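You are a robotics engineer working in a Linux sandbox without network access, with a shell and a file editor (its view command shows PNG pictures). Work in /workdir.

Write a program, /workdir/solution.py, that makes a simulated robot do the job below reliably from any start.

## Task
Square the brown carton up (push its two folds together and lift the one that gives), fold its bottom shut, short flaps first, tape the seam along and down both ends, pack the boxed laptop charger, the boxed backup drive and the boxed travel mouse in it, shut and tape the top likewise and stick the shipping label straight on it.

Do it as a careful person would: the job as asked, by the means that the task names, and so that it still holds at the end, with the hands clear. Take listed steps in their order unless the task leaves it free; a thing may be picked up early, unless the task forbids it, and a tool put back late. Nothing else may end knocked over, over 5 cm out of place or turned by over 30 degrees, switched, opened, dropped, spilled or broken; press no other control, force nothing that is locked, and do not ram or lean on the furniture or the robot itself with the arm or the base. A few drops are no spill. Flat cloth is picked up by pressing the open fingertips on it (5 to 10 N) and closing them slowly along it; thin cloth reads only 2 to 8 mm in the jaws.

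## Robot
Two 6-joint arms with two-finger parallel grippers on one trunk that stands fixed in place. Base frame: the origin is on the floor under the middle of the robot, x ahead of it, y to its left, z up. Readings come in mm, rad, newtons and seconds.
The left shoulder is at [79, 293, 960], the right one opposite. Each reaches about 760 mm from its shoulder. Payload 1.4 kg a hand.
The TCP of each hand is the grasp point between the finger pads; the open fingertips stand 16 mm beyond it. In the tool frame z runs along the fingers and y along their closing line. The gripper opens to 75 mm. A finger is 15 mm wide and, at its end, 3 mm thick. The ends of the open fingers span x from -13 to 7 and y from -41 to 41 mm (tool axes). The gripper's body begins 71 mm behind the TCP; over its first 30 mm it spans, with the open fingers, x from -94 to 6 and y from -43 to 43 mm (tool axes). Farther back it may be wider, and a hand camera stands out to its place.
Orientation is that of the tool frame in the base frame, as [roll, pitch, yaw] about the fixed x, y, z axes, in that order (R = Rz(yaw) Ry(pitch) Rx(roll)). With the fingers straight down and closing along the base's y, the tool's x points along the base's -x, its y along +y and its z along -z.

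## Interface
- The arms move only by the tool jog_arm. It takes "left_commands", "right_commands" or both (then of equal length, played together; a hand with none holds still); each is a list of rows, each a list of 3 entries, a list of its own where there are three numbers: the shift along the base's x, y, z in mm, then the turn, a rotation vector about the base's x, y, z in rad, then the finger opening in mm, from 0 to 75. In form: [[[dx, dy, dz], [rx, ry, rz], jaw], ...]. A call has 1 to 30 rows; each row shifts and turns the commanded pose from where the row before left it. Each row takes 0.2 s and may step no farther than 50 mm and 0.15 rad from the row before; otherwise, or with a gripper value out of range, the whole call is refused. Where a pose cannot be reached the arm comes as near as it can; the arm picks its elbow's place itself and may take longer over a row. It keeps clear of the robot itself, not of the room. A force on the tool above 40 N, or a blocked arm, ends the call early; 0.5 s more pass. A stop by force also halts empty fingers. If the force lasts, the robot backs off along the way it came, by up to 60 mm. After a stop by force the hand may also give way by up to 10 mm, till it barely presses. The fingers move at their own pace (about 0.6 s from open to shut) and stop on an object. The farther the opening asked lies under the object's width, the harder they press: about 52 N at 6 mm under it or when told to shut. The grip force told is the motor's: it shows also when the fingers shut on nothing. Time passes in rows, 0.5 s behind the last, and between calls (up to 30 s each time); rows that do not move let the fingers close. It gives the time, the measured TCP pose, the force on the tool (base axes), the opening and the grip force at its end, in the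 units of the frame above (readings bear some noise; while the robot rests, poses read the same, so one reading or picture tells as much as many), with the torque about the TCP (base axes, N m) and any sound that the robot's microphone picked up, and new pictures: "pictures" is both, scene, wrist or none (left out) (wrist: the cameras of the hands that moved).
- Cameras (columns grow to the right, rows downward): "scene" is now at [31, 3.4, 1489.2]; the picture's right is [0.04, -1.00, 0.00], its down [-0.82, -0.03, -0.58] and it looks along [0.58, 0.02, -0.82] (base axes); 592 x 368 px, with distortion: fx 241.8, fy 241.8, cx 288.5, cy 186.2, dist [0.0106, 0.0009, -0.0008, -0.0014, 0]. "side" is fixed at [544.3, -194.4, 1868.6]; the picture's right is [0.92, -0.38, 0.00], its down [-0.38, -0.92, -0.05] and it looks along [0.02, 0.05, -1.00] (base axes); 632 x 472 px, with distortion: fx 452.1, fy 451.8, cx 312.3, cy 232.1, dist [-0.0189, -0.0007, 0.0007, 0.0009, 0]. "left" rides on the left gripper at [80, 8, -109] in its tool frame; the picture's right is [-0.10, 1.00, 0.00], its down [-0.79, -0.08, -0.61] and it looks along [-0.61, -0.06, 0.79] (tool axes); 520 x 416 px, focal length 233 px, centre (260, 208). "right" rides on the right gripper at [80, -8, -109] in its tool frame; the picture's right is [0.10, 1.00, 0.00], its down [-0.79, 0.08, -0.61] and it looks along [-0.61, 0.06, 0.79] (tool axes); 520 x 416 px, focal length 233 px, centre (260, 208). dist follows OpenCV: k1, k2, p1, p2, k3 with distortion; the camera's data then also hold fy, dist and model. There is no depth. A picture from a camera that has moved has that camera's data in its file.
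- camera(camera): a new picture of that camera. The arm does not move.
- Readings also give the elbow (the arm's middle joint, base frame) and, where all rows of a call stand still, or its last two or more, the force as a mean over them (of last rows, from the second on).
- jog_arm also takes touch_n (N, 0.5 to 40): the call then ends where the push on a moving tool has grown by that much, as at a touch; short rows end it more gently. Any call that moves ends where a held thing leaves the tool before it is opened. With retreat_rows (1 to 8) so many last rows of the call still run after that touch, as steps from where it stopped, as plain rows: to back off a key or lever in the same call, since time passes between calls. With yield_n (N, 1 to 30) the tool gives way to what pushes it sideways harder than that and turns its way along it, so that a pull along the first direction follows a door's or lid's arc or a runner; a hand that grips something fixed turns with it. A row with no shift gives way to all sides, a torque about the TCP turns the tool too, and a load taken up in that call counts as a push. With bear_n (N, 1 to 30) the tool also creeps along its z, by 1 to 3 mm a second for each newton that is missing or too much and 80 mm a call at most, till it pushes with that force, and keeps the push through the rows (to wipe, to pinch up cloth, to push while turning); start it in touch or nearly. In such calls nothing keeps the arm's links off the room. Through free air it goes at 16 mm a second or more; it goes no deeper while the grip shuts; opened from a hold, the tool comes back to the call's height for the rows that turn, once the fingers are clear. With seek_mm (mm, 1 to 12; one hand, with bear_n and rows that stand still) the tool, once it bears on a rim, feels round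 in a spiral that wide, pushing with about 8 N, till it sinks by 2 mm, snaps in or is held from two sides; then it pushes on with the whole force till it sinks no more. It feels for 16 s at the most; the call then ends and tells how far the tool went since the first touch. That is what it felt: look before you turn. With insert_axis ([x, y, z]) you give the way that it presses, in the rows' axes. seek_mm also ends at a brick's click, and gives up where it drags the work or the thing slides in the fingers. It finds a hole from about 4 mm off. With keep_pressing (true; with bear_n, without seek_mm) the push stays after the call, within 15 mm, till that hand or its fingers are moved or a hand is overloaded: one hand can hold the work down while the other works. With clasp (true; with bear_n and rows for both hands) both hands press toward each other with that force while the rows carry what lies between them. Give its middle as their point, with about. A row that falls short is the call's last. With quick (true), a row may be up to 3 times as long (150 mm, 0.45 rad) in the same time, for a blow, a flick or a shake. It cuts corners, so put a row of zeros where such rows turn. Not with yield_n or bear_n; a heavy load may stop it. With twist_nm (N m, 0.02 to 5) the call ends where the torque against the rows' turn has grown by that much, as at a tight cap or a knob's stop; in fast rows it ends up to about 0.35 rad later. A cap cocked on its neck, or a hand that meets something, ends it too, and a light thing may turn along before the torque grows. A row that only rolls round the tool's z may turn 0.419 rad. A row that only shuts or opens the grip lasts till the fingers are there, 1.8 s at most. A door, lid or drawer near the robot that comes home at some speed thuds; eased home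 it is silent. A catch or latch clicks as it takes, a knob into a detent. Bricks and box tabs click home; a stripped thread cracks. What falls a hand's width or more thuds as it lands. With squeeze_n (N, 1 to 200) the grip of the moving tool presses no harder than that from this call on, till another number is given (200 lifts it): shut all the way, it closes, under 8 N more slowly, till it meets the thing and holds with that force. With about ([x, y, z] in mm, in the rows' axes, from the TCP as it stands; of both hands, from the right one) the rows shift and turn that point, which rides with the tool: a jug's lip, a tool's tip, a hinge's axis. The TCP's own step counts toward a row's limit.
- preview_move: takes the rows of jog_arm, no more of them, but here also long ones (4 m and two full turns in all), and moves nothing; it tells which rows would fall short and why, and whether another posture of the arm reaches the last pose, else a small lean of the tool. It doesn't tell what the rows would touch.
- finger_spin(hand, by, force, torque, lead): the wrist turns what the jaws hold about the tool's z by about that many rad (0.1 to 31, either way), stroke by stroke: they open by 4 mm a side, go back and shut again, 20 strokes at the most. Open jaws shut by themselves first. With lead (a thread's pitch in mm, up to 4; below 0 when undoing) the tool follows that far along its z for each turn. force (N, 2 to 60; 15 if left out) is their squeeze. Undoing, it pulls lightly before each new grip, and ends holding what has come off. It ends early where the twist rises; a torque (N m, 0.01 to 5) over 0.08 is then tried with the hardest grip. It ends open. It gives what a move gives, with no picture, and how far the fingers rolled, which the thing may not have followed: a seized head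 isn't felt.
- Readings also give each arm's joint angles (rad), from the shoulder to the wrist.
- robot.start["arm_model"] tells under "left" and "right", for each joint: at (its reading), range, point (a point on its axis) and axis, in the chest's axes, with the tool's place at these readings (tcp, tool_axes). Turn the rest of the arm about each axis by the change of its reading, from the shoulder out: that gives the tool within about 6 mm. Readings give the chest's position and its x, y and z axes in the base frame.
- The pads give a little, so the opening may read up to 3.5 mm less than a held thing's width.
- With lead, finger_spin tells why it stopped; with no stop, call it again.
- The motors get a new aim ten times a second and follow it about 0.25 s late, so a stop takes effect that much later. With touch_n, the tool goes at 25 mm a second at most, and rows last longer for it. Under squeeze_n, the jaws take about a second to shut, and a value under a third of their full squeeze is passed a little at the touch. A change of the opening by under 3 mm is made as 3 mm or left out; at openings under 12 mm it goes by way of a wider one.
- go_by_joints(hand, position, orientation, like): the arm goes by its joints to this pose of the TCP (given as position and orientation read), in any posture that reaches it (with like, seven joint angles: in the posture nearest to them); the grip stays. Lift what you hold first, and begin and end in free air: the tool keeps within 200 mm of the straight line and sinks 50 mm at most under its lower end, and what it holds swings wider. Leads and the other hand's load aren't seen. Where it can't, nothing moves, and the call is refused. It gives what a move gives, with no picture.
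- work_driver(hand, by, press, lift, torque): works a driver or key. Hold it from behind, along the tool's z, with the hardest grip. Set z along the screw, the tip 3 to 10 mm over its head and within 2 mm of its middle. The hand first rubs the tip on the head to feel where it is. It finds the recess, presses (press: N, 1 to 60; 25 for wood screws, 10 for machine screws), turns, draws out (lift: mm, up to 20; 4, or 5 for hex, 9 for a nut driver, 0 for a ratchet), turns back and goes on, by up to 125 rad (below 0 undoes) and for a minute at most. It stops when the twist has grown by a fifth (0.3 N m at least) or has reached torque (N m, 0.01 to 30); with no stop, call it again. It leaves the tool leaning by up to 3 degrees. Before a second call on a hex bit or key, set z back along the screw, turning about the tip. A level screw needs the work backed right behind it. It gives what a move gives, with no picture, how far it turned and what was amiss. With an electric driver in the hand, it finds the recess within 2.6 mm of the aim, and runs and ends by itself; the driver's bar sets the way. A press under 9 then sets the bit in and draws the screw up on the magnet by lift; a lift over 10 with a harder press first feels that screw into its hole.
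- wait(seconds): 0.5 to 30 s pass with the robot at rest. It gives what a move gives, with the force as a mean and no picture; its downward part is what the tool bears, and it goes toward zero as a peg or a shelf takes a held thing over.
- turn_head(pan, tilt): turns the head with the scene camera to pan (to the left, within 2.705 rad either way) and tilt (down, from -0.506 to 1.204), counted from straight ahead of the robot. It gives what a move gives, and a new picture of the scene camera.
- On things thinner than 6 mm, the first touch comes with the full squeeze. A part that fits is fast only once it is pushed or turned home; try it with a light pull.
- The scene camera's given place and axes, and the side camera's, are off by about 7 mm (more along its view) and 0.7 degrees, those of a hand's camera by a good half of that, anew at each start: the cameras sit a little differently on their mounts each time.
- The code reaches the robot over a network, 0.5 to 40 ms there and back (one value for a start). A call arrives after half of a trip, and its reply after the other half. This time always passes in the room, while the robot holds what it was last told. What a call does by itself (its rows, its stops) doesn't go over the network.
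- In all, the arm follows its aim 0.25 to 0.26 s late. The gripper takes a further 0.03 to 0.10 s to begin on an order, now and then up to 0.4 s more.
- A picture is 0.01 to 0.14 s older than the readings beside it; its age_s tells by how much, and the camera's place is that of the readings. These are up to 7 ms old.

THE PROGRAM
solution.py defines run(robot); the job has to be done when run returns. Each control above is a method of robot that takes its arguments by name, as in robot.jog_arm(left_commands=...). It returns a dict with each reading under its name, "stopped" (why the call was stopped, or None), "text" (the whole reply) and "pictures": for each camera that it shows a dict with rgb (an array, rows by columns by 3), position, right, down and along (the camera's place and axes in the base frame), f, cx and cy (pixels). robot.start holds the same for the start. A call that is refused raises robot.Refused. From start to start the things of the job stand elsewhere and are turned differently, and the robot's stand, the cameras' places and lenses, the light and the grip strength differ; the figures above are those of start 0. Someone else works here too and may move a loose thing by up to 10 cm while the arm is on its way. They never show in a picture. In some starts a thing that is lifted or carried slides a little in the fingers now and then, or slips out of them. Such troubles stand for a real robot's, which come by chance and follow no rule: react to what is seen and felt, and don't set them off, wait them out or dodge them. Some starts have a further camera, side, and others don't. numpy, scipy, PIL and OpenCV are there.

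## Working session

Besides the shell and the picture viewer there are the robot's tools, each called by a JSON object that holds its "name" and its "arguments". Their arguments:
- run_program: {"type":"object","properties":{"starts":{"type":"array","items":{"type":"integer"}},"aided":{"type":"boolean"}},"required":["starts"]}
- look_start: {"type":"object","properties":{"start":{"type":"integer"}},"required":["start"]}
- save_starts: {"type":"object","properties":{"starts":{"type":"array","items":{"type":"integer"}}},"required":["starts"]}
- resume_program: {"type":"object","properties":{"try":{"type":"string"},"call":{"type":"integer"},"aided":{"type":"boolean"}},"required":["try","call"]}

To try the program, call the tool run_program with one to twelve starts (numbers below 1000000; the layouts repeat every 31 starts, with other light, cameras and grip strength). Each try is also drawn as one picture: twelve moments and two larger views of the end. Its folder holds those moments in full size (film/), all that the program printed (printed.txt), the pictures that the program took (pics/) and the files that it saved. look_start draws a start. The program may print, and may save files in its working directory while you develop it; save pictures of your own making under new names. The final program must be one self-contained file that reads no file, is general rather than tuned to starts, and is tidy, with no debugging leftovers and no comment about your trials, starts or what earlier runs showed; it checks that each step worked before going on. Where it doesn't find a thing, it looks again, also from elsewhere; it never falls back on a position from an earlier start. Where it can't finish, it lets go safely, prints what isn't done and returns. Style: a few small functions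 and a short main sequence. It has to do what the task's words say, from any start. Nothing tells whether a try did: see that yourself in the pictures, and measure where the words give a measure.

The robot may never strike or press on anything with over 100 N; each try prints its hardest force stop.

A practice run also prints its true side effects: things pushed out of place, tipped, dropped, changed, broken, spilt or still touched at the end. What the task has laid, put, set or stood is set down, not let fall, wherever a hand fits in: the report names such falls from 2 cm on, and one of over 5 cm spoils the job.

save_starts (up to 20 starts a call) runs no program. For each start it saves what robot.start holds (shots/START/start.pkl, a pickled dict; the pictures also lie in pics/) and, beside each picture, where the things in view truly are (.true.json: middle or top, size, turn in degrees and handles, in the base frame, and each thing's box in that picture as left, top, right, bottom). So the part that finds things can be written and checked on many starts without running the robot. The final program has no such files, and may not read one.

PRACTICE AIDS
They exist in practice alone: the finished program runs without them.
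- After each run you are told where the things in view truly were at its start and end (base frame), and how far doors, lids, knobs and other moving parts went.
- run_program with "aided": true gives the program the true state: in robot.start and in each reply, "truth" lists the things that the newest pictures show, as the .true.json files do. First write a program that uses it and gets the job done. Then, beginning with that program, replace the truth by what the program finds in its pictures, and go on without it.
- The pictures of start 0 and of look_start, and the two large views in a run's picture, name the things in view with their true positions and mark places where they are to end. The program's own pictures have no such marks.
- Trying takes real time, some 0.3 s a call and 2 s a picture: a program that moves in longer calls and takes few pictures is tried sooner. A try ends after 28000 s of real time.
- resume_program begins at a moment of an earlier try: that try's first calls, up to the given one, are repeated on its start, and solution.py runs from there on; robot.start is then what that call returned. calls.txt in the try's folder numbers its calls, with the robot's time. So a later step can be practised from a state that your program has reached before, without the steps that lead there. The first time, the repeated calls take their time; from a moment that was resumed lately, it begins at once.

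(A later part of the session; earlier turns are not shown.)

```bash
cd /workdir && cat src/64_flaps.py
```

```text
# ---------------------------------------------------------------- folding flaps

LEFT_END, RIGHT_END, NEAR, FAR = range(4)
CREASING = (14, 27, 40, 58, 76, 60, 46)
LEANS = {'left': (70, 80, 60, 50, 40, 30, 20, 10, 0), 'right': (-25, -15, -35, -5)}


def rim(bot):
    return bot.belief.shapes['carton'].args[0]


def hinge(bot, flap):
    return hinges(rim(bot), bot.belief['carton'])[flap]


def on_flap(bot, flap, angle, reach, along, off):
    """A point off the middle plane of an upper flap that is folded in by an angle."""
    middle, half, inward = hinge(bot, flap)
    return middle + along * unit(half) + reach * mix(Z, inward, angle) + off * mix(-inward, Z, angle)


def scene_with(bot, angles, touched=(), held=None):
    """The obstacles as they are once some flaps stand at other angles, without a flap that is held."""
    pose = bot.belief['carton']
    pose[4 + np.array(list(angles), int)] = list(angles.values())
    return obstacles(bot, ['carton']) + [(*faces(solid), k // 2 in touched)
                                         for k, solid in enumerate(box_shape(rim(bot), pose)) if (k - 1) / 2 != held]


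def believe_flaps(bot, angles):
    for flap, angle in angles.items():
        bot.belief.mean[bot.belief.slots['carton'][4 + flap]] = angle


def wall_pose(bot, flap):
    middle, half, _ = hinge(bot, flap)
    return [*middle[:2], heading_of(half)]


def carried(aim, start, goal):
    """An aim that rides with a thing from one pose on the bench to another."""
    spin = turn(Z, goal[2] - start[2])
    return aim._replace(point=on_bench(goal) + spin @ (aim.point - on_bench(start)), tool=spin @ aim.tool)


def believe_near_wall(bot, wall, skew):
    middle = on_bench(wall) + (SHORT + BOARD) / 2 * level(wall[2] - 90 + skew)
    bot.belief.mean[bot.belief.slots['carton'][:4]] = *middle[:2], wall[2], skew


def pinch_flap(bot, hand, flap, angles=(), reach=58, shared=2, others={}):
    """Pinch a long flap at the hand's own end and bear down; gives aims that swing it through some angles.

    The other hand stays where it is for the first few of the steps. It is then away, and other
    flaps may be at other angles.
    """
    _, half, inward = hinge(bot, flap)
    own, now = SIDE[hand] * unit(half), bot.belief['carton'][4 + flap]
    angles = [now, now, *angles]

    def path(lean, side, place):
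        aims = [Aim(on_flap(bot, flap, angle, reach, SIDE[hand] * place, 0),
                    frame(-mix(mix(Z, inward, angle), own, lean), side * own), 9, at=ZERO) for angle in angles]
        return [backed(aims[0], 65, 30), backed(aims[0], 0, 30), *aims[2:], slid_off(aims[-1], 14)]
    first, then = (scene_with(bot, changes, [flap, LEFT_END, RIGHT_END], flap) for changes in ({}, others))
    aims = choose(bot, hand, (path(lean, side, place) for place in (85, 75, 65, 55) for lean in LEANS[hand]
                              for side in (1, -1)), [first] * shared + [then] * len(angles),
                  [bot.where(other_hand(hand))] * shared + [None] * len(angles), 14)
    aims = approach(bot, hand, flap, aims)
    bot.move(12, **{hand: aims[:2]})
    if not 0.7 < bot.grip(hand, 0) < 8:
        raise Trouble('the flap is not in the fingers')
    bot.move(**{hand: bot.shifted(hand, force=-3 * Z)})
    return [aim._replace(jaw=None, force=-3 * Z) for aim in aims[2:-1]]


def slid_off(aim, jaw=None):
    """The fingertips drawn back along the fingers; a hand that lies low raises its wrist meanwhile."""
    fingers = aim.tool[:, 2]
    return Aim(tcp_of(aim) + aim.tool @ TIP - 55 * fingers,
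               turn(unit(np.cross(Z, fingers)), 20 * (fingers[2] > -0.4)) @ aim.tool, jaw)


def withdraw(bot, hand, jaw=None):
    """Ease off, open the jaws if told or else lift them, and draw the hand back."""
    lift = (0 if jaw else 15) * Z
    bot.move(8, hold=3 if jaw else 1, **{hand: bot.shifted(hand, lift, force=ZERO, jaw=jaw)})
    bot.move(15, **{hand: slid_off(bot.shifted(hand, lift))})


def flap_path(bot, hand, flap, angles, ways, tools, jaw=0, others={}, beside=(), rising=0, push=3):
    """Aims that swing a flap through some angles with a fingertip, by the clearest of the tools and ways.

    A way is the reach from the hinge and the place along it, for all angles or for each. With open
    jaws the flap stands between the fingers, and the outer finger pushes it. The last aim also has
    to suit the angles of other flaps, and later aims of the other hand, if these are given. The fingers
    get steeper by rising as the flap goes down.
    """
    inward, now = hinge(bot, flap)[2], bot.belief['carton'][4 + flap]
    steps = [(now, 0, 30, 45 if jaw else 10), (now, 0, 25, 0), (now, 0, 4, 0)]
    steps += [(angle, k, 2, 0) for k, angle in enumerate(angles)]

    def path(tool, way):
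        tip = TIP - jaw / 2 * Y * np.sign(inward @ tool[:, 1])
        reach, place, _ = np.broadcast_arrays(*way, angles)
        upright = unit(np.cross(Z, tool[:, 2]))
        return [Aim(on_flap(bot, flap, angle, reach[k], place[k], off) + lift * Z,
                    turn(upright, rising * np.clip(angle / 70, 0, 1)) @ tool, jaw,
                    push * (off == 2) * mix(inward, -Z, angle), tip) for angle, k, off, lift in steps]
    scenes = [scene_with(bot, {flap: step[0]}, [flap]) for step in steps[:-1]]
    scenes.append(scene_with(bot, {flap: angles[-1], **others}, range(max(flap, RIGHT_END) + 1 + (flap == NEAR))))
    paths = (aims + aims[-1:] * len(beside) for tool in tools for way in ways for aims in [path(tool, way)])
    return choose(bot, hand, paths, scenes + scenes[-1:] * len(beside),
                  [bot.where(other_hand(hand))] * len(steps) + list(beside), 20)[:len(steps)]


def approach(bot, hand, flap, aims):
    """Go to the first of some aims at a flap and look at the carton; gives the aims as they should then be."""
    go(bot, hand, aims[0])
    before = wall_pose(bot, flap)
    check_carton(bot)
    return [carried(aim, before, wall_pose(bot, flap)) for aim in aims]


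def check_carton(bot):
    glance(bot, CAMERAS, 'carton', [7, 7, 3, 2, 5, 5, 3, 3], (26, 18, 12, 7, 4))


def press_flap(bot, hand, flap, angles, *plan, **options):
    """Swing a short flap down, which squares the carton; if the tip is held up on the way, draw back and begin anew."""
    for _ in range(3):
        skew = bot.belief['carton'][3]
        believe_near_wall(bot, wall_pose(bot, NEAR), 0)
        aims = flap_path(bot, hand, flap, angles, *plan, **options)
        believe_near_wall(bot, wall_pose(bot, NEAR), skew)
        aims = approach(bot, hand, NEAR, aims)
        bot.move(10, **{hand: aims[:3]})
        miss = bot.follow(hand, aims[3:])
        bot.show(hand)
        if np.hypot(*miss[:2]) < 14 and miss[2] < 18:
            believe_near_wall(bot, wall_pose(bot, NEAR), 0)
            return believe_flaps(bot, {flap: angles[-1]})
        bot.note('RETRY press', flap, miss)
        withdraw(bot, hand)
        believe_flaps(bot, {flap: 33})
    raise Trouble('a flap does not go down')


def straddling(closing, slopes, twists=(0,)):
    """Tool frames whose jaws close along a level direction."""
    ahead = np.cross(closing, Z)
    return [frame(fingers, side * np.cross(turn(Z, twist) @ closing, fingers)) for twist in twists for slope in slopes
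            for fingers in [turn(Z, twist) @ mix(ahead, -Z, slope)] for side in (1, -1)]


def draw_to(bot, place, aims):
    """Draw the carton to a place by the near flap, which the left hand holds; gives its aims as they are there."""
    wall = [*(on_bench(place) + (SHORT + BOARD) / 2 * level(place[2] + 90))[:2], place[2]]
    aims = [carried(aim, wall_pose(bot, NEAR), wall) for aim in aims]
    bot.move(6, 0.04, left=[bot.shifted('left', force=ZERO), aims[0]._replace(force=ZERO)])
    believe_near_wall(bot, wall, bot.belief['carton'][3])
    return aims


def crease_right_flap(bot):
    """Bend the near flap clear of the short ones, and turn the right end toward the right hand to be creased."""
    go(bot, 'right', REST)
    place = work_place(bot)
    turned = place + [-18, 20, -28]
    aims = draw_to(bot, turned, pinch_flap(bot, 'left', NEAR, (0, -12, -20, -8), 65, 3))
    bot.move(8, left=aims[1:])
    believe_flaps(bot, {NEAR: -7})
    glance(bot, CAMERAS, 'carton', [7, 7, 3, 8, 5, 5, 3, 3], (26, 18, 12, 7, 4))
    press_flap(bot, 'right', RIGHT_END, (22, 45, 70, 90), [((62, 60, 55, 50), (-47, -45, -40, -35))],
               [reaching(turned[2] - off, slope, roll) for slope in (60, 50, 70) for off in range(10, 71, 10)
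                for roll in range(0, 91, 15)], rising=12)
    bot.move(15, right=bot.shifted('right', 70 * Z - 50 * level(turned[2]), force=ZERO))
    believe_flaps(bot, {RIGHT_END: 42})
    go(bot, 'right', REST)
    draw_to(bot, place, aims)
    withdraw(bot, 'left', 30)
    go(bot, 'left', REST)
    believe_flaps(bot, {NEAR: -2})
    bot.show('free')


def shut_short_flaps(bot):
    """Fold the short flaps, each while the other hand holds the near flap; the right hand ends on both."""
    crease_right_flap(bot)
    heading = bot.belief['carton'][2]
    bot.move(right=pinch_flap(bot, 'right', NEAR, (-7,))[0]._replace(force=-8 * Z))
    believe_flaps(bot, {NEAR: -6})
    press_flap(bot, 'left', LEFT_END, (22, 45, 70, 90), [((62, 60, 55, 45), (-45, -45, -40, -35))],
               [reaching(heading - off, slope, roll) for slope in (40, 45, 50) for off in (190, 200, 180, 210)
                for roll in (-90, 90, -60, 60)], push=4)
    withdraw(bot, 'right', 30)
    believe_flaps(bot, {NEAR: -2, RIGHT_END: 40})
    press_flap(bot, 'right', RIGHT_END, (52, 65, 78, 92), [((64, 66, 68, 68), s) for s in (-25, -30, -20, -15, -10)],
               straddling(level(heading), (70, 75, 65, 80, 85)), 75, {FAR: 40})
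    withdraw(bot, 'left')
    bot.show('covered')


def set_crease(bot, flap, aims):
    """Hold a pinched long flap right in till its crease has set, and let it go half folded."""
    bot.move(hold=35, left=aims[0])
    bot.show('held')
    bot.move(6, left=aims[1:])
    believe_flaps(bot, {flap: 38})
    withdraw(bot, 'left', 30)
    bot.show('creased')


def crease_far_flap(bot):
    """Fold the far flap over the short ones and draw the carton to its place by it; half folded, it keeps them down.

    While the flap is right in, the carton stands a little farther out, to keep the wrist off the robot's body.
    """
    aims, place = pinch_flap(bot, 'left', FAR, CREASING, shared=5), work_place(bot)
    bot.move(10, left=aims[:3])
    withdraw(bot, 'right')
    go(bot, 'right', REST)
    aims = [carried(aim, bot.belief['carton'], place + out * X) for aim, out in zip(aims[3:], (12, 18, 12, 0))]
    bot.move(6, left=aims[:2])
    set_crease(bot, FAR, aims[1:])
    bot.belief.mean[bot.belief.slots['carton'][:3]] = place
    believe_flaps(bot, {LEFT_END: 85, RIGHT_END: 85})


def crease_near_flap(bot):
    aims = pinch_flap(bot, 'left', NEAR, CREASING)
    bot.move(10, left=aims[:5])
    set_crease(bot, NEAR, aims[4:])


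def press_long_flaps(bot):
    """Press both half-folded long flaps down at once, with a fingertip on each."""
    angles = (45, 56, 68, 80, 90)

    def path(tool):
        edges = [on_flap(bot, flap, bot.belief['carton'][4 + flap], FLAP, 50, 0) for flap in (NEAR, FAR)]
        aims = [Aim(np.mean(edges, 0) + up * Z, tool, 75) for up in (50, 14, -8)]
        for angle in angles:
            near, far = (on_flap(bot, flap, angle, 55, 50, 2) for flap in (NEAR, FAR))
            aims.append(Aim((near + far) / 2, tool, min(75, np.linalg.norm(near - far)), (45 - angle) / 3.5 * Z))
        return aims
    tools = straddling(level(bot.belief['carton'][2] - 90), (50, 40, 60, 30), (0, 10, 20, -10))
    scenes = [scene_with(bot, {NEAR: angle, FAR: angle}, range(4)) for angle in (40, 40, 40, *angles)]
    hover = choose(bot, 'left', map(path, tools), scenes, enough=12)[0]
    go(bot, 'left', hover)
    check_carton(bot)
    aims = path(hover.tool)
    lead = bot.arrive('left', aims[1])
    bot.move(10, hold=0, left=aims[2]._replace(point=aims[2].point + lead))
    miss = bot.follow('left', aims[3:])
    bot.note('pressed', miss)
    if np.linalg.norm(miss) > 18:
        raise Trouble('the long flaps do not go down')
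    believe_flaps(bot, dict.fromkeys(range(4), 90))


def shut_long_flaps(bot):
    """Crease each long flap, then press both down; the left hand ends on them."""
    crease_far_flap(bot)
    crease_near_flap(bot)
    press_long_flaps(bot)
```

```bash
cd /workdir && cat src/10_base.py src/20_sight.py
```

```text
"""Square up a flat carton, shut and tape its bottom, pack it, shut and tape its top, label it.

Lengths are in mm, forces in N, angles in degrees (joint angles and rotation vectors in rad).
"""
import re
from collections import namedtuple
from contextlib import suppress
from copy import deepcopy
from functools import cache, partial
from itertools import cycle, groupby, product

import cv2
import numpy as np
from scipy.ndimage import binary_fill_holes
from scipy.spatial.distance import cdist
from scipy.spatial.transform import Rotation

X, Y, Z = np.eye(3)
ZERO = np.zeros(3)
HANDS = ('left', 'right')
CAMERAS = ('scene', *HANDS)
BENCH, ROOM_LEFT = 740.0, 480.0


class Trouble(Exception):
    """A step did not work."""


def succeeds(step, *arguments):
    try:
        step(*arguments)
    except Trouble:
        return False
    return True


# ---------------------------------------------------------------- geometry

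def unit(v):
    return np.asarray(v, float) / np.linalg.norm(v)


def rot(vector):
    return cv2.Rodrigues(np.asarray(vector, float))[0]


def rotvec(matrix):
    return Rotation.from_matrix(matrix).as_rotvec()


def turn(axis, degrees):
    return rot(np.asarray(axis) * np.radians(degrees))


def mix(a, b, degrees):
    """Direction a, swung by an angle toward the perpendicular direction b."""
    return a * np.cos(np.radians(degrees)) + b * np.sin(np.radians(degrees))


def level(heading):
    return mix(X, Y, heading)


def heading_of(v):
    return np.degrees(np.arctan2(v[1], v[0]))


def wrap(degrees, period=360):
    return (degrees + period / 2) % period - period / 2


def on_bench(p, height=0.0):
    return np.array([p[0], p[1], BENCH + height])


def frame(fingers, camera_side):
    """Tool frame with the fingers along one direction and the camera toward another."""
    z = unit(fingers)
    x = unit(camera_side - z * (z @ camera_side))
    return np.column_stack([x, np.cross(z, x), z])


def reaching(heading, slope, roll=0.0):
    """Tool frame whose fingers point along a heading and down by a slope, camera below."""
    ahead = level(heading)
    return frame(mix(ahead, -Z, slope), mix(-Z, -ahead, slope)) @ turn(Z, roll)


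# ---------------------------------------------------------------- the arms' build

JOINT_MIN = np.array([-2.583, -1.536, 0.035, -1.536, 0.035, -2.059])
JOINT_MAX = np.array([3.019, 2.059, 3.054, 1.536, 3.107, 2.059])
JOINT_SWEEP = np.array([450, 300, 300, 250, 200, 100])
STIFFNESS = np.array([330e3, 400e3, 280e3, 14e3, 12e3, 10e3])
LINKS = np.array([[0, 0, 0], [20, 0, 0], [20, 0, 264], [265, 0, 324], [339, 0, 324],
                  [374.3, 0, 324], [505.3, 0, 280.0]])
LINK_WEIGHTS, FLEX = [0, 0, 12, 5, 4.5, 8, 3], 1.05e-6
SIDE = {'left': 1, 'right': -1}
TIP = np.array([-3, 0, 16.0])


def shoulder(hand):
    return np.array([60, 300 * SIDE[hand], 960.0])


def forward(hand, joints):
    """Points on the six joint axes and the TCP, the tool frame, and the axes."""
    side = SIDE[hand]
    points = LINKS + shoulder(hand)
    axes = np.array([-side * Z, Y, Y, Y, side * Z, -side * X])
    tool = np.column_stack([-Z, Y, X])
    for j, angle in enumerate(joints - np.array([0, 0, np.pi / 2, 0, np.pi / 2, 0])):
        step = rot(axes[j] * angle)
        points[j + 1:] = points[j] + (points[j + 1:] - points[j]) @ step.T
        axes[j + 1:] = axes[j + 1:] @ step.T
        tool = step @ tool
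    return points, tool, axes


def inverse(hand, tcp, tool):
    """Joint angles for a pose, and the room (degrees, or mm / 2 of reach) left to the limits."""
    side = SIDE[hand]
    wrist = tcp - tool @ [44, 0, 166.3] - shoulder(hand)
    swing = np.arctan2(wrist[1], wrist[0])
    local = rot(-swing * Z) @ tool
    pitch = np.arctan2(-local[2, 2], local[0, 2])
    pitch += 2 * np.pi * (pitch < -2)
    yaw = np.arcsin(np.clip(local[1, 2], -1, 1))
    out = np.hypot(wrist[0], wrist[1]) - 20 - 74 * np.cos(pitch)
    up = wrist[2] + 74 * np.sin(pitch)
    upper, fore, span = 264, np.hypot(245, 60), np.hypot(out, up)
    bend = np.arccos(np.clip((span ** 2 + upper ** 2 - fore ** 2) / (2 * span * upper), -1, 1))
    lift = np.arctan2(out, up) - bend
    dip = np.arctan2(upper * np.cos(lift) - up, out - upper * np.sin(lift)) + np.arctan2(60, 245)
    rest = (rot(pitch * Y) @ rot(yaw * Z)).T @ local
    joints = np.array([-side * swing, lift, dip - lift + np.pi / 2, pitch - dip,
                       np.pi / 2 + side * yaw, -side * np.arctan2(rest[2, 1], rest[1, 1])])
    room = np.degrees(min((joints - JOINT_MIN).min(), (JOINT_MAX - joints).min()))
    return joints, min(room, (upper + fore - span) / 2)


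def droop(hand, joints):
    """How far the links bend under their own weight, as joint angles."""
    points, _, axes = forward(hand, joints)
    moments = np.cross(points[None] - points[:6, None], -Z) * np.triu([LINK_WEIGHTS] * 6)[..., None]
    return FLEX * (axes * moments.sum(1)).sum(1)


def true_arm(hand, joints, errors):
    """Like forward, for an arm whose errors are six joint offsets and a shift."""
    points, tool, axes = forward(hand, joints + errors[:6] + droop(hand, joints))
    return points + errors[6:9], tool, axes


# ---------------------------------------------------------------- estimating from pictures

Solid = namedtuple('Solid', 'colour corners')
ARM_SIGMA = np.r_[[0.009] * 3, [0.035] * 3, 8, 4, 3, [4] * 3, [0.006] * 3]
HEAD_SIGMA = np.r_[[7] * 3, [0.012] * 3]
JITTER = np.r_[[0.0022] * 3, [0.0042] * 3]


class Belief:
    """All that is estimated (arm errors, camera mounts, things), as one Gaussian in named blocks."""

    def __init__(self):
        self.mean, self.cov, self.slots, self.shapes = np.zeros(0), np.zeros((0, 0)), {}, {}

    def __getitem__(self, name):
        return self.mean[self.slots[name]]

    def set(self, name, value, sigma, shape=None):
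        self.drop(name)
        self.slots[name] = len(self.mean) + np.arange(len(sigma))
        self.mean = np.r_[self.mean, np.broadcast_to(value, len(sigma))]
        self.cov = np.pad(self.cov, (0, len(sigma)))
        self.loosen(name, sigma)
        if shape:
            self.shapes[name] = shape

    def loosen(self, name, sigma):
        self.cov[self.slots[name], self.slots[name]] += np.square(sigma)

    def drop(self, name):
        self.shapes.pop(name, None)
        gone = self.slots.pop(name, None)
        if gone is not None:
            self.mean = np.delete(self.mean, gone)
            self.cov = np.delete(np.delete(self.cov, gone, 0), gone, 1)
            self.slots = {k: v - len(gone) * (v[0] > gone[0]) for k, v in self.slots.items()}

    def solids(self, name):
        return self.shapes[name](self[name])


class View:
    """A picture, its colour classes, and where its camera is believed to be."""

    def __init__(self, camera, picture, joints=None, mount=None):
        self.camera, self.joints, self.mount = camera, joints, mount
        self.rgb = cv2.GaussianBlur(np.asarray(picture['rgb'], np.float32), (0, 0), 0.8)
        self.focal = np.array([picture['f'], picture.get('fy', picture['f'])])
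        self.centre = np.array([picture['cx'], picture['cy']])
        self.dist = picture.get('dist', np.zeros(5))
        self.told = camera_pose(picture)
        self.eye, self.axes = self.told
        self.masks, self.unhidden = {}, np.ones(self.rgb.shape[:2], bool)

    def place(self, belief, jitter=0.0):
        """Put the camera where it is believed; returns how it moves with its block and jitter."""
        block = belief[self.camera]
        if self.joints is None:
            self.eye, self.axes = self.told[0] + block[:3], rot(block[3:]) @ self.told[1]
            return np.eye(6), np.zeros((6, 6))
        points, tool, axes = true_arm(self.camera, self.joints + jitter, block)
        self.eye = points[-1] + tool @ (self.mount[0] + block[9:12])
        self.axes = tool @ rot(block[12:]) @ self.mount[1]
        by_joint = np.vstack([np.cross(axes, self.eye - points[:6]).T, axes.T])
        return np.hstack([by_joint, np.eye(6, 3), np.kron(np.eye(2), tool)]), by_joint

    def project(self, points):
        local = (points - self.eye) @ self.axes
        xy = local[..., :2] / np.maximum(local[..., 2:], 1.0)
        k1, k2, p1, p2, k3 = self.dist
        r2 = np.minimum(np.square(xy).sum(-1, keepdims=True), 4)
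        skew = np.array([p2, p1])
        xy = xy * (1 + r2 * (k1 + r2 * (k2 + r2 * k3)) + 2 * (xy @ skew)[..., None]) + r2 * skew
        return self.centre + self.focal * xy

    def sample(self, image, points):
        return read_at(image, self.project(points))

    def hide(self, centres, radii):
        """Leave out what some balls cover."""
        covered, depths = np.zeros(self.unhidden.shape, np.uint8), (centres - self.eye) @ self.axes[:, 2]
        for pixel, radius, depth in zip(self.project(centres), radii, depths):
            if depth > radius + 20:
                cv2.circle(covered, tuple(pixel.round().astype(int).tolist()), int(self.focal[0] * radius / depth + 2), 1, -1)
        self.unhidden &= covered == 0

    def bench_colour(self):
        ground = self.sample(self.rgb, bench_grid(0, 10)[25:60, 25:125]).reshape(-1, 3)
        ground = ground[ground.min(1) > 40]
        low, high = np.percentile(ground.min(1), [75, 92])
        return np.median(ground[(ground.min(1) >= low) & (ground.min(1) <= high)], 0)

    def classify(self, bench_colour):
        """Sort the pixels by their colour relative to that of the bench top."""
        logs = np.log((self.rgb + 4) / (bench_colour + 4))
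        red, blue, light = logs[..., 0] - logs[..., 1], logs[..., 2] - logs[..., 1], logs.mean(2)
        off_mat, off_roll = np.hypot(red + 0.385, blue + 0.07), red - 0.13 + 0.53 * blue
        masks = dict(
            mat=(off_mat < 0.08) & (light > -1.4),
            bench=(abs(red) < 0.09) & (abs(blue) < 0.12) & (light > -0.6),
            card=(np.hypot(red - 0.17, blue + 0.21) < 0.08) & (light > -1.8),
            blue=(blue > 0.2) & (red < -0.09),
            green=(red < -0.14) & (abs(blue - 0.39 * red - 0.07) < 0.09) & (off_mat > 0.06),
            orange=(red > 0.15) & (blue < -0.6 * red) & (off_roll > np.interp(blue, [-0.34, -0.3, 0], [-0.15, 0.02, -0.13]))
            & ((red > 0.25) | (blue > -0.33)),
            red=(red > 0.55) & (blue > -0.25),
            dark=(light < -0.8) & (abs(red + 0.03) < 0.15) & (blue > -0.11) & (blue < 0.21),
            white=(light > -0.3) & (abs(red + 0.04) < 0.06) & (blue > 0.045))
        for colour in ('blue', 'green', 'orange'):
            masks[colour] = binary_fill_holes(masks[colour])
        masks['open'] = self.unhidden
        if self.joints is not None:
            blobs = cv2.connectedComponents(masks['dark'].astype(np.uint8))[1]
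            hand = (blobs == np.bincount(blobs[-60:].ravel(), masks['dark'][-60:].ravel()).argmax())
            masks['open'] = self.unhidden & (cv2.dilate(hand.astype(np.uint8), np.ones((5, 5))) == 0)
        self.masks = {name: (mask & masks['open']).astype(np.float32) for name, mask in masks.items()}

    def beside(self, colour):
        """What may lie next to the outline of a solid of this colour."""
        if colour in ('mat', 'white'):
            return self.masks['bench' if colour == 'mat' else 'dark']
        return self.masks['open'] * (1 - self.masks[colour]) * (1 - self.masks['dark'])


def camera_pose(picture):
    u, _, vt = np.linalg.svd(np.column_stack([picture[k] for k in ('right', 'down', 'along')]))
    return np.array(picture['position'], float), u @ vt


def read_at(image, pixels):
    return cv2.remap(image, pixels.astype(np.float32), None, cv2.INTER_LINEAR)


def bench_grid(height, step):
    x, y = np.meshgrid(np.arange(100, 850, step), np.arange(-850, 550, step), indexing='ij')
    return np.dstack([x, y, np.full(x.shape, BENCH + height)])


def prism(colour, outline, rise):
    """A convex solid: an outline and the same outline shifted by rise."""
    return Solid(colour, np.vstack([outline, np.asarray(outline) + rise]))


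def slab(colour, middle, half_a, half_b, rise):
    return prism(colour, middle + np.array([half_a + half_b, half_b - half_a,
                                            -half_a - half_b, half_a - half_b]), rise)


def faces(solid):
    """Outward normals and offsets of a solid's sides, then of its two ends."""
    first, second = np.split(solid.corners, 2)
    along = np.roll(first, -1, 0) - first
    normals = np.vstack([np.cross(along, second - first), [np.cross(along[0], along[1])] * 2])
    on_face = np.vstack([first, first[:1], second[:1]])
    normals *= (np.sign((normals * (on_face - solid.corners.mean(0))).sum(1))
                / np.linalg.norm(normals, axis=1))[:, None]
    return normals, (normals * on_face).sum(1)


def ray_depth(solid, eye, rays):
    """How far rays from the eye go before they meet the solid (inf where they miss it)."""
    normals, offsets = faces(solid)
    rate = rays @ normals.T + 1e-12
    depth = (offsets - normals @ eye) / rate
    enter, leave = np.where(rate < 0, depth, 0).max(1), np.where(rate > 0, depth, np.inf).min(1)
    return np.where(enter < leave, enter, np.inf)


def outline_edges(solid, eye):
    """Index pairs of the corners between which the solid's outline runs."""
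    normals, offsets = faces(solid)
    seen = normals @ eye > offsets
    n = len(seen) - 2
    return [pair for k in range(n) for pair, other in (
        ((k, (k + 1) % n), n), ((n + k, n + (k + 1) % n), n + 1), ((k, n + k), (k - 1) % n))
        if seen[k] != seen[other]]


def outline_points(view, solids, others):
    """Points on the visible outline: solid index, corner weights, outward direction, edge number."""
    corners = np.vstack([solid.corners for solid in solids])
    rows, first = [], 0
    for index, solid in enumerate(solids):
        for i, j in outline_edges(solid, view.eye):
            a, b = solid.corners[i], solid.corners[j]
            count = int(np.linalg.norm(b - a) / 7 + 0.5)
            if count:
                out = unit(np.cross(a - view.eye, b - view.eye))
                out *= np.sign(out @ (a - solid.corners.mean(0)))
                rows += [(index, first + i, first + j, (k + 0.5) / count, *out) for k in range(count)]
        first += len(solid.corners)
    rows = np.array(rows)
    index, i, j = rows[:, :3].astype(int).T
    weights = np.eye(first)[i] * (1 - rows[:, 3:4]) + np.eye(first)[j] * rows[:, 3:4]
    rays = weights @ corners - view.eye
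    pixels = view.project(weights @ corners)
    keep = (rays @ view.axes[:, 2] > 40) & (pixels > 4).all(1)
    keep &= (pixels < np.array(view.rgb.shape[1::-1]) - 5).all(1)
    rays += rows[:, 4:] * (rays @ view.axes[:, 2:]) * 3 / view.focal[0]
    colours = np.array([solid.colour for solid in solids])[index]
    for solid in solids + others:
        depth = ray_depth(solid, view.eye, rays)
        keep &= (depth > 0.995) & (np.isinf(depth) | (colours != solid.colour))
    return colours[keep], weights[keep], rows[keep, 4:], (i * first + j)[keep]


Match = namedtuple('Match', 'name weights pixels normals trust expected')


def match_outline(view, belief, name, reach):
    """Search across the thing's expected outline, up to reach pixels, for its colour's border."""
    solids = belief.solids(name)
    others = [solid for other in belief.shapes if other != name for solid in belief.solids(other)]
    colours, weights, outward, edge = outline_points(view, solids, others)
    if not len(edge):
        return Match(name, weights, np.zeros((0, 2)), np.zeros((0, 2)), np.zeros(0), 0)
    pixels = view.project(weights @ np.vstack([solid.corners for solid in solids]))
    normals = outward @ view.axes[:, :2]
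    normals /= np.linalg.norm(normals, axis=1)[:, None]
    steps = np.arange(-reach - 3, reach + 3.1, 0.5)
    lines = pixels[:, None] + steps[:, None] * normals[:, None]
    rgb = read_at(view.rgb, lines)
    slope = np.linalg.norm(rgb[:, 7:-5] - rgb[:, 5:-7], axis=2)
    score = np.zeros_like(slope)
    for colour in set(colours):
        border = read_at(view.masks[colour], lines)[:, :-12] * read_at(view.beside(colour), lines)[:, 12:]
        score[colours == colour] = (border * slope)[colours == colour]
    row, peak = np.arange(len(edge)), score.argmax(1).clip(1, score.shape[1] - 2)
    before, top, after = (slope[row, peak + k] for k in (-1, 0, 1))
    found = (score[row, peak] > 5) & (top >= before) & (top >= after)
    shift = steps[peak + 6] + 0.25 * (before - after) / np.minimum(before - 2 * top + after, -1e-3)
    crowd = np.bincount(edge, found)[edge]
    return Match(name, weights[found], (pixels + shift[:, None] * normals)[found], normals[found],
                 1 / (0.3 + 0.12 * crowd[found]), len(edge))


def corner_slopes(belief, name):
    """A thing's corners and their derivatives by its parameters."""
    def corners(values):
        return np.vstack([solid.corners for solid in belief.shapes[name](values)])
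    here = corners(belief[name])
    return here, np.dstack([(corners(belief[name] + step) - here) / 1e-3
                            for step in 1e-3 * np.eye(len(belief[name]))])


def misfit(view, belief, key, matches, shapes):
    """The matched points' distances from the outlines (pixels), and their Jacobian."""
    by_block, by_jitter = view.place(belief, belief[key])
    errors, jacobians = [], []
    for match in matches:
        corners, slopes = shapes[match.name]
        points = match.weights @ corners
        local = (points - view.eye) @ view.axes
        across = match.normals * view.focal / local[:, 2:]
        by_point = np.c_[across, -(across * local[:, :2]).sum(1) / local[:, 2]] @ view.axes.T
        by_camera = np.c_[-by_point, np.cross(by_point, points - view.eye)]
        jacobian = np.zeros((len(points), len(belief.mean)))
        jacobian[:, belief.slots[view.camera]] = by_camera @ by_block
        jacobian[:, belief.slots[key]] = by_camera @ by_jitter
        jacobian[:, belief.slots[match.name]] = np.einsum(
            'nk,nkp->np', by_point, np.tensordot(match.weights, slopes, 1))
        errors.append(((view.project(points) - match.pixels) * match.normals).sum(1))
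        jacobians.append(jacobian)
    return np.hstack(errors), np.vstack(jacobians)


def refine(belief, views, reaches, names=None, rough=False):
    """Fit the belief to the views; returns for each thing the share of its outline that fits."""
    names = names or list(belief.shapes)
    for key in range(len(views)):
        belief.set(key, 0, JITTER)
    prior, prior_info = belief.mean.copy(), np.linalg.inv(belief.cov)
    for reach in reaches:
        matches = []
        for key, view in enumerate(views):
            view.place(belief, belief[key])
            matches.append([match_outline(view, belief, name, reach) for name in names])
        for _ in range(3):
            shapes = {name: corner_slopes(belief, name) for name in names}
            info, pull, fits = prior_info.copy(), prior_info @ (belief.mean - prior), []
            for key, view in enumerate(views):
                errors, jacobian = misfit(view, belief, key, matches[key], shapes)
                weight = np.hstack([m.trust for m in matches[key]]) / (1 + (errors / (reach / 4)) ** 2)
                weight /= max(1, reach / 4) ** 2
                info += jacobian.T @ (jacobian * weight[:, None])
                pull += jacobian.T @ (errors * weight)
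                fits += np.split(abs(errors) < 1.5, np.cumsum([len(m.trust) for m in matches[key]])[:-1])
            belief.mean -= np.linalg.solve(info, pull)
    if not rough:
        belief.cov = np.linalg.inv(info)
    for key in range(len(views)):
        belief.drop(key)
    good = np.reshape([fit.sum() for fit in fits], (len(views), -1)).sum(0)
    expected = np.array([[m.expected for m in row] for row in matches]).sum(0)
    return dict(zip(names, good / (expected + 3)))


def top_view(views, colours, heights):
    """For each place on the bench, the share of the pictures that show these colours over it at both heights."""
    grids = [bench_grid(height - BENCH, 5) for height in heights]
    votes, voters = 0, 0.3
    for view in views:
        rays, mask = grids[1] - view.eye, np.max([view.masks[colour] for colour in colours], 0)
        good = (rays @ view.axes[:, 2] > 50) & (-rays[..., 2] > 0.35 * np.linalg.norm(rays, axis=2))
        good = good * np.min([view.sample(view.masks['open'], grid) for grid in grids], 0)
        votes = votes + good * np.min([view.sample(mask, grid) for grid in grids], 0)
        voters = voters + good
    return (votes / voters).astype(np.float32)


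def parts_of(solids):
    """The corners of a thing's parts: of its solids that share a colour and a level."""
    return [(colour, np.vstack([solid.corners for solid in group])) for (colour, _), group in
            groupby(solids, lambda solid: (solid.colour, solid.corners[:, 2].mean() // 20))]


def search(views, shape, turns, hint=(0, 0, 0)):
    """Slide and turn a shape's top view over the bench; returns its best [x, y, turn] and score.

    Poses near the hint are favoured.
    """
    parts, best, places = parts_of(shape(ZERO)), (None, -np.inf), bench_grid(0, 5)[..., :2]
    maps = [top_view(views, [colour for colour, _ in parts[k:]], np.percentile(corners[:, 2], [25, 75]))
            for k, (_, corners) in enumerate(parts)]
    half = int(max(np.hypot(*corners[:, :2].T).max() for _, corners in parts) / 5) + 6
    for angle in turns:
        score = 0.12 * (np.linalg.norm(places - hint[:2], axis=2) < 12) * (abs(wrap(angle - hint[2], 180)) < 9)
        for seen, (_, corners) in zip(maps, parts_of(shape([0, 0, angle]))):
            hull = cv2.convexHull(np.round((corners[:, 1::-1] / 5 + half) * 8).astype(np.int32))
            stamp = cv2.fillConvexPoly(np.zeros((2 * half + 1,) * 2, np.float32), hull, 1.0, shift=3)
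            rim = cv2.dilate(stamp, np.ones((7, 7))) - stamp
            score = score + cv2.filter2D(seen, -1, (stamp - rim) / stamp.sum() / len(parts), borderType=cv2.BORDER_CONSTANT)
        if score.max() > best[1]:
            best = np.r_[places.reshape(-1, 2)[score.argmax()], angle], score.max()
    return best
```

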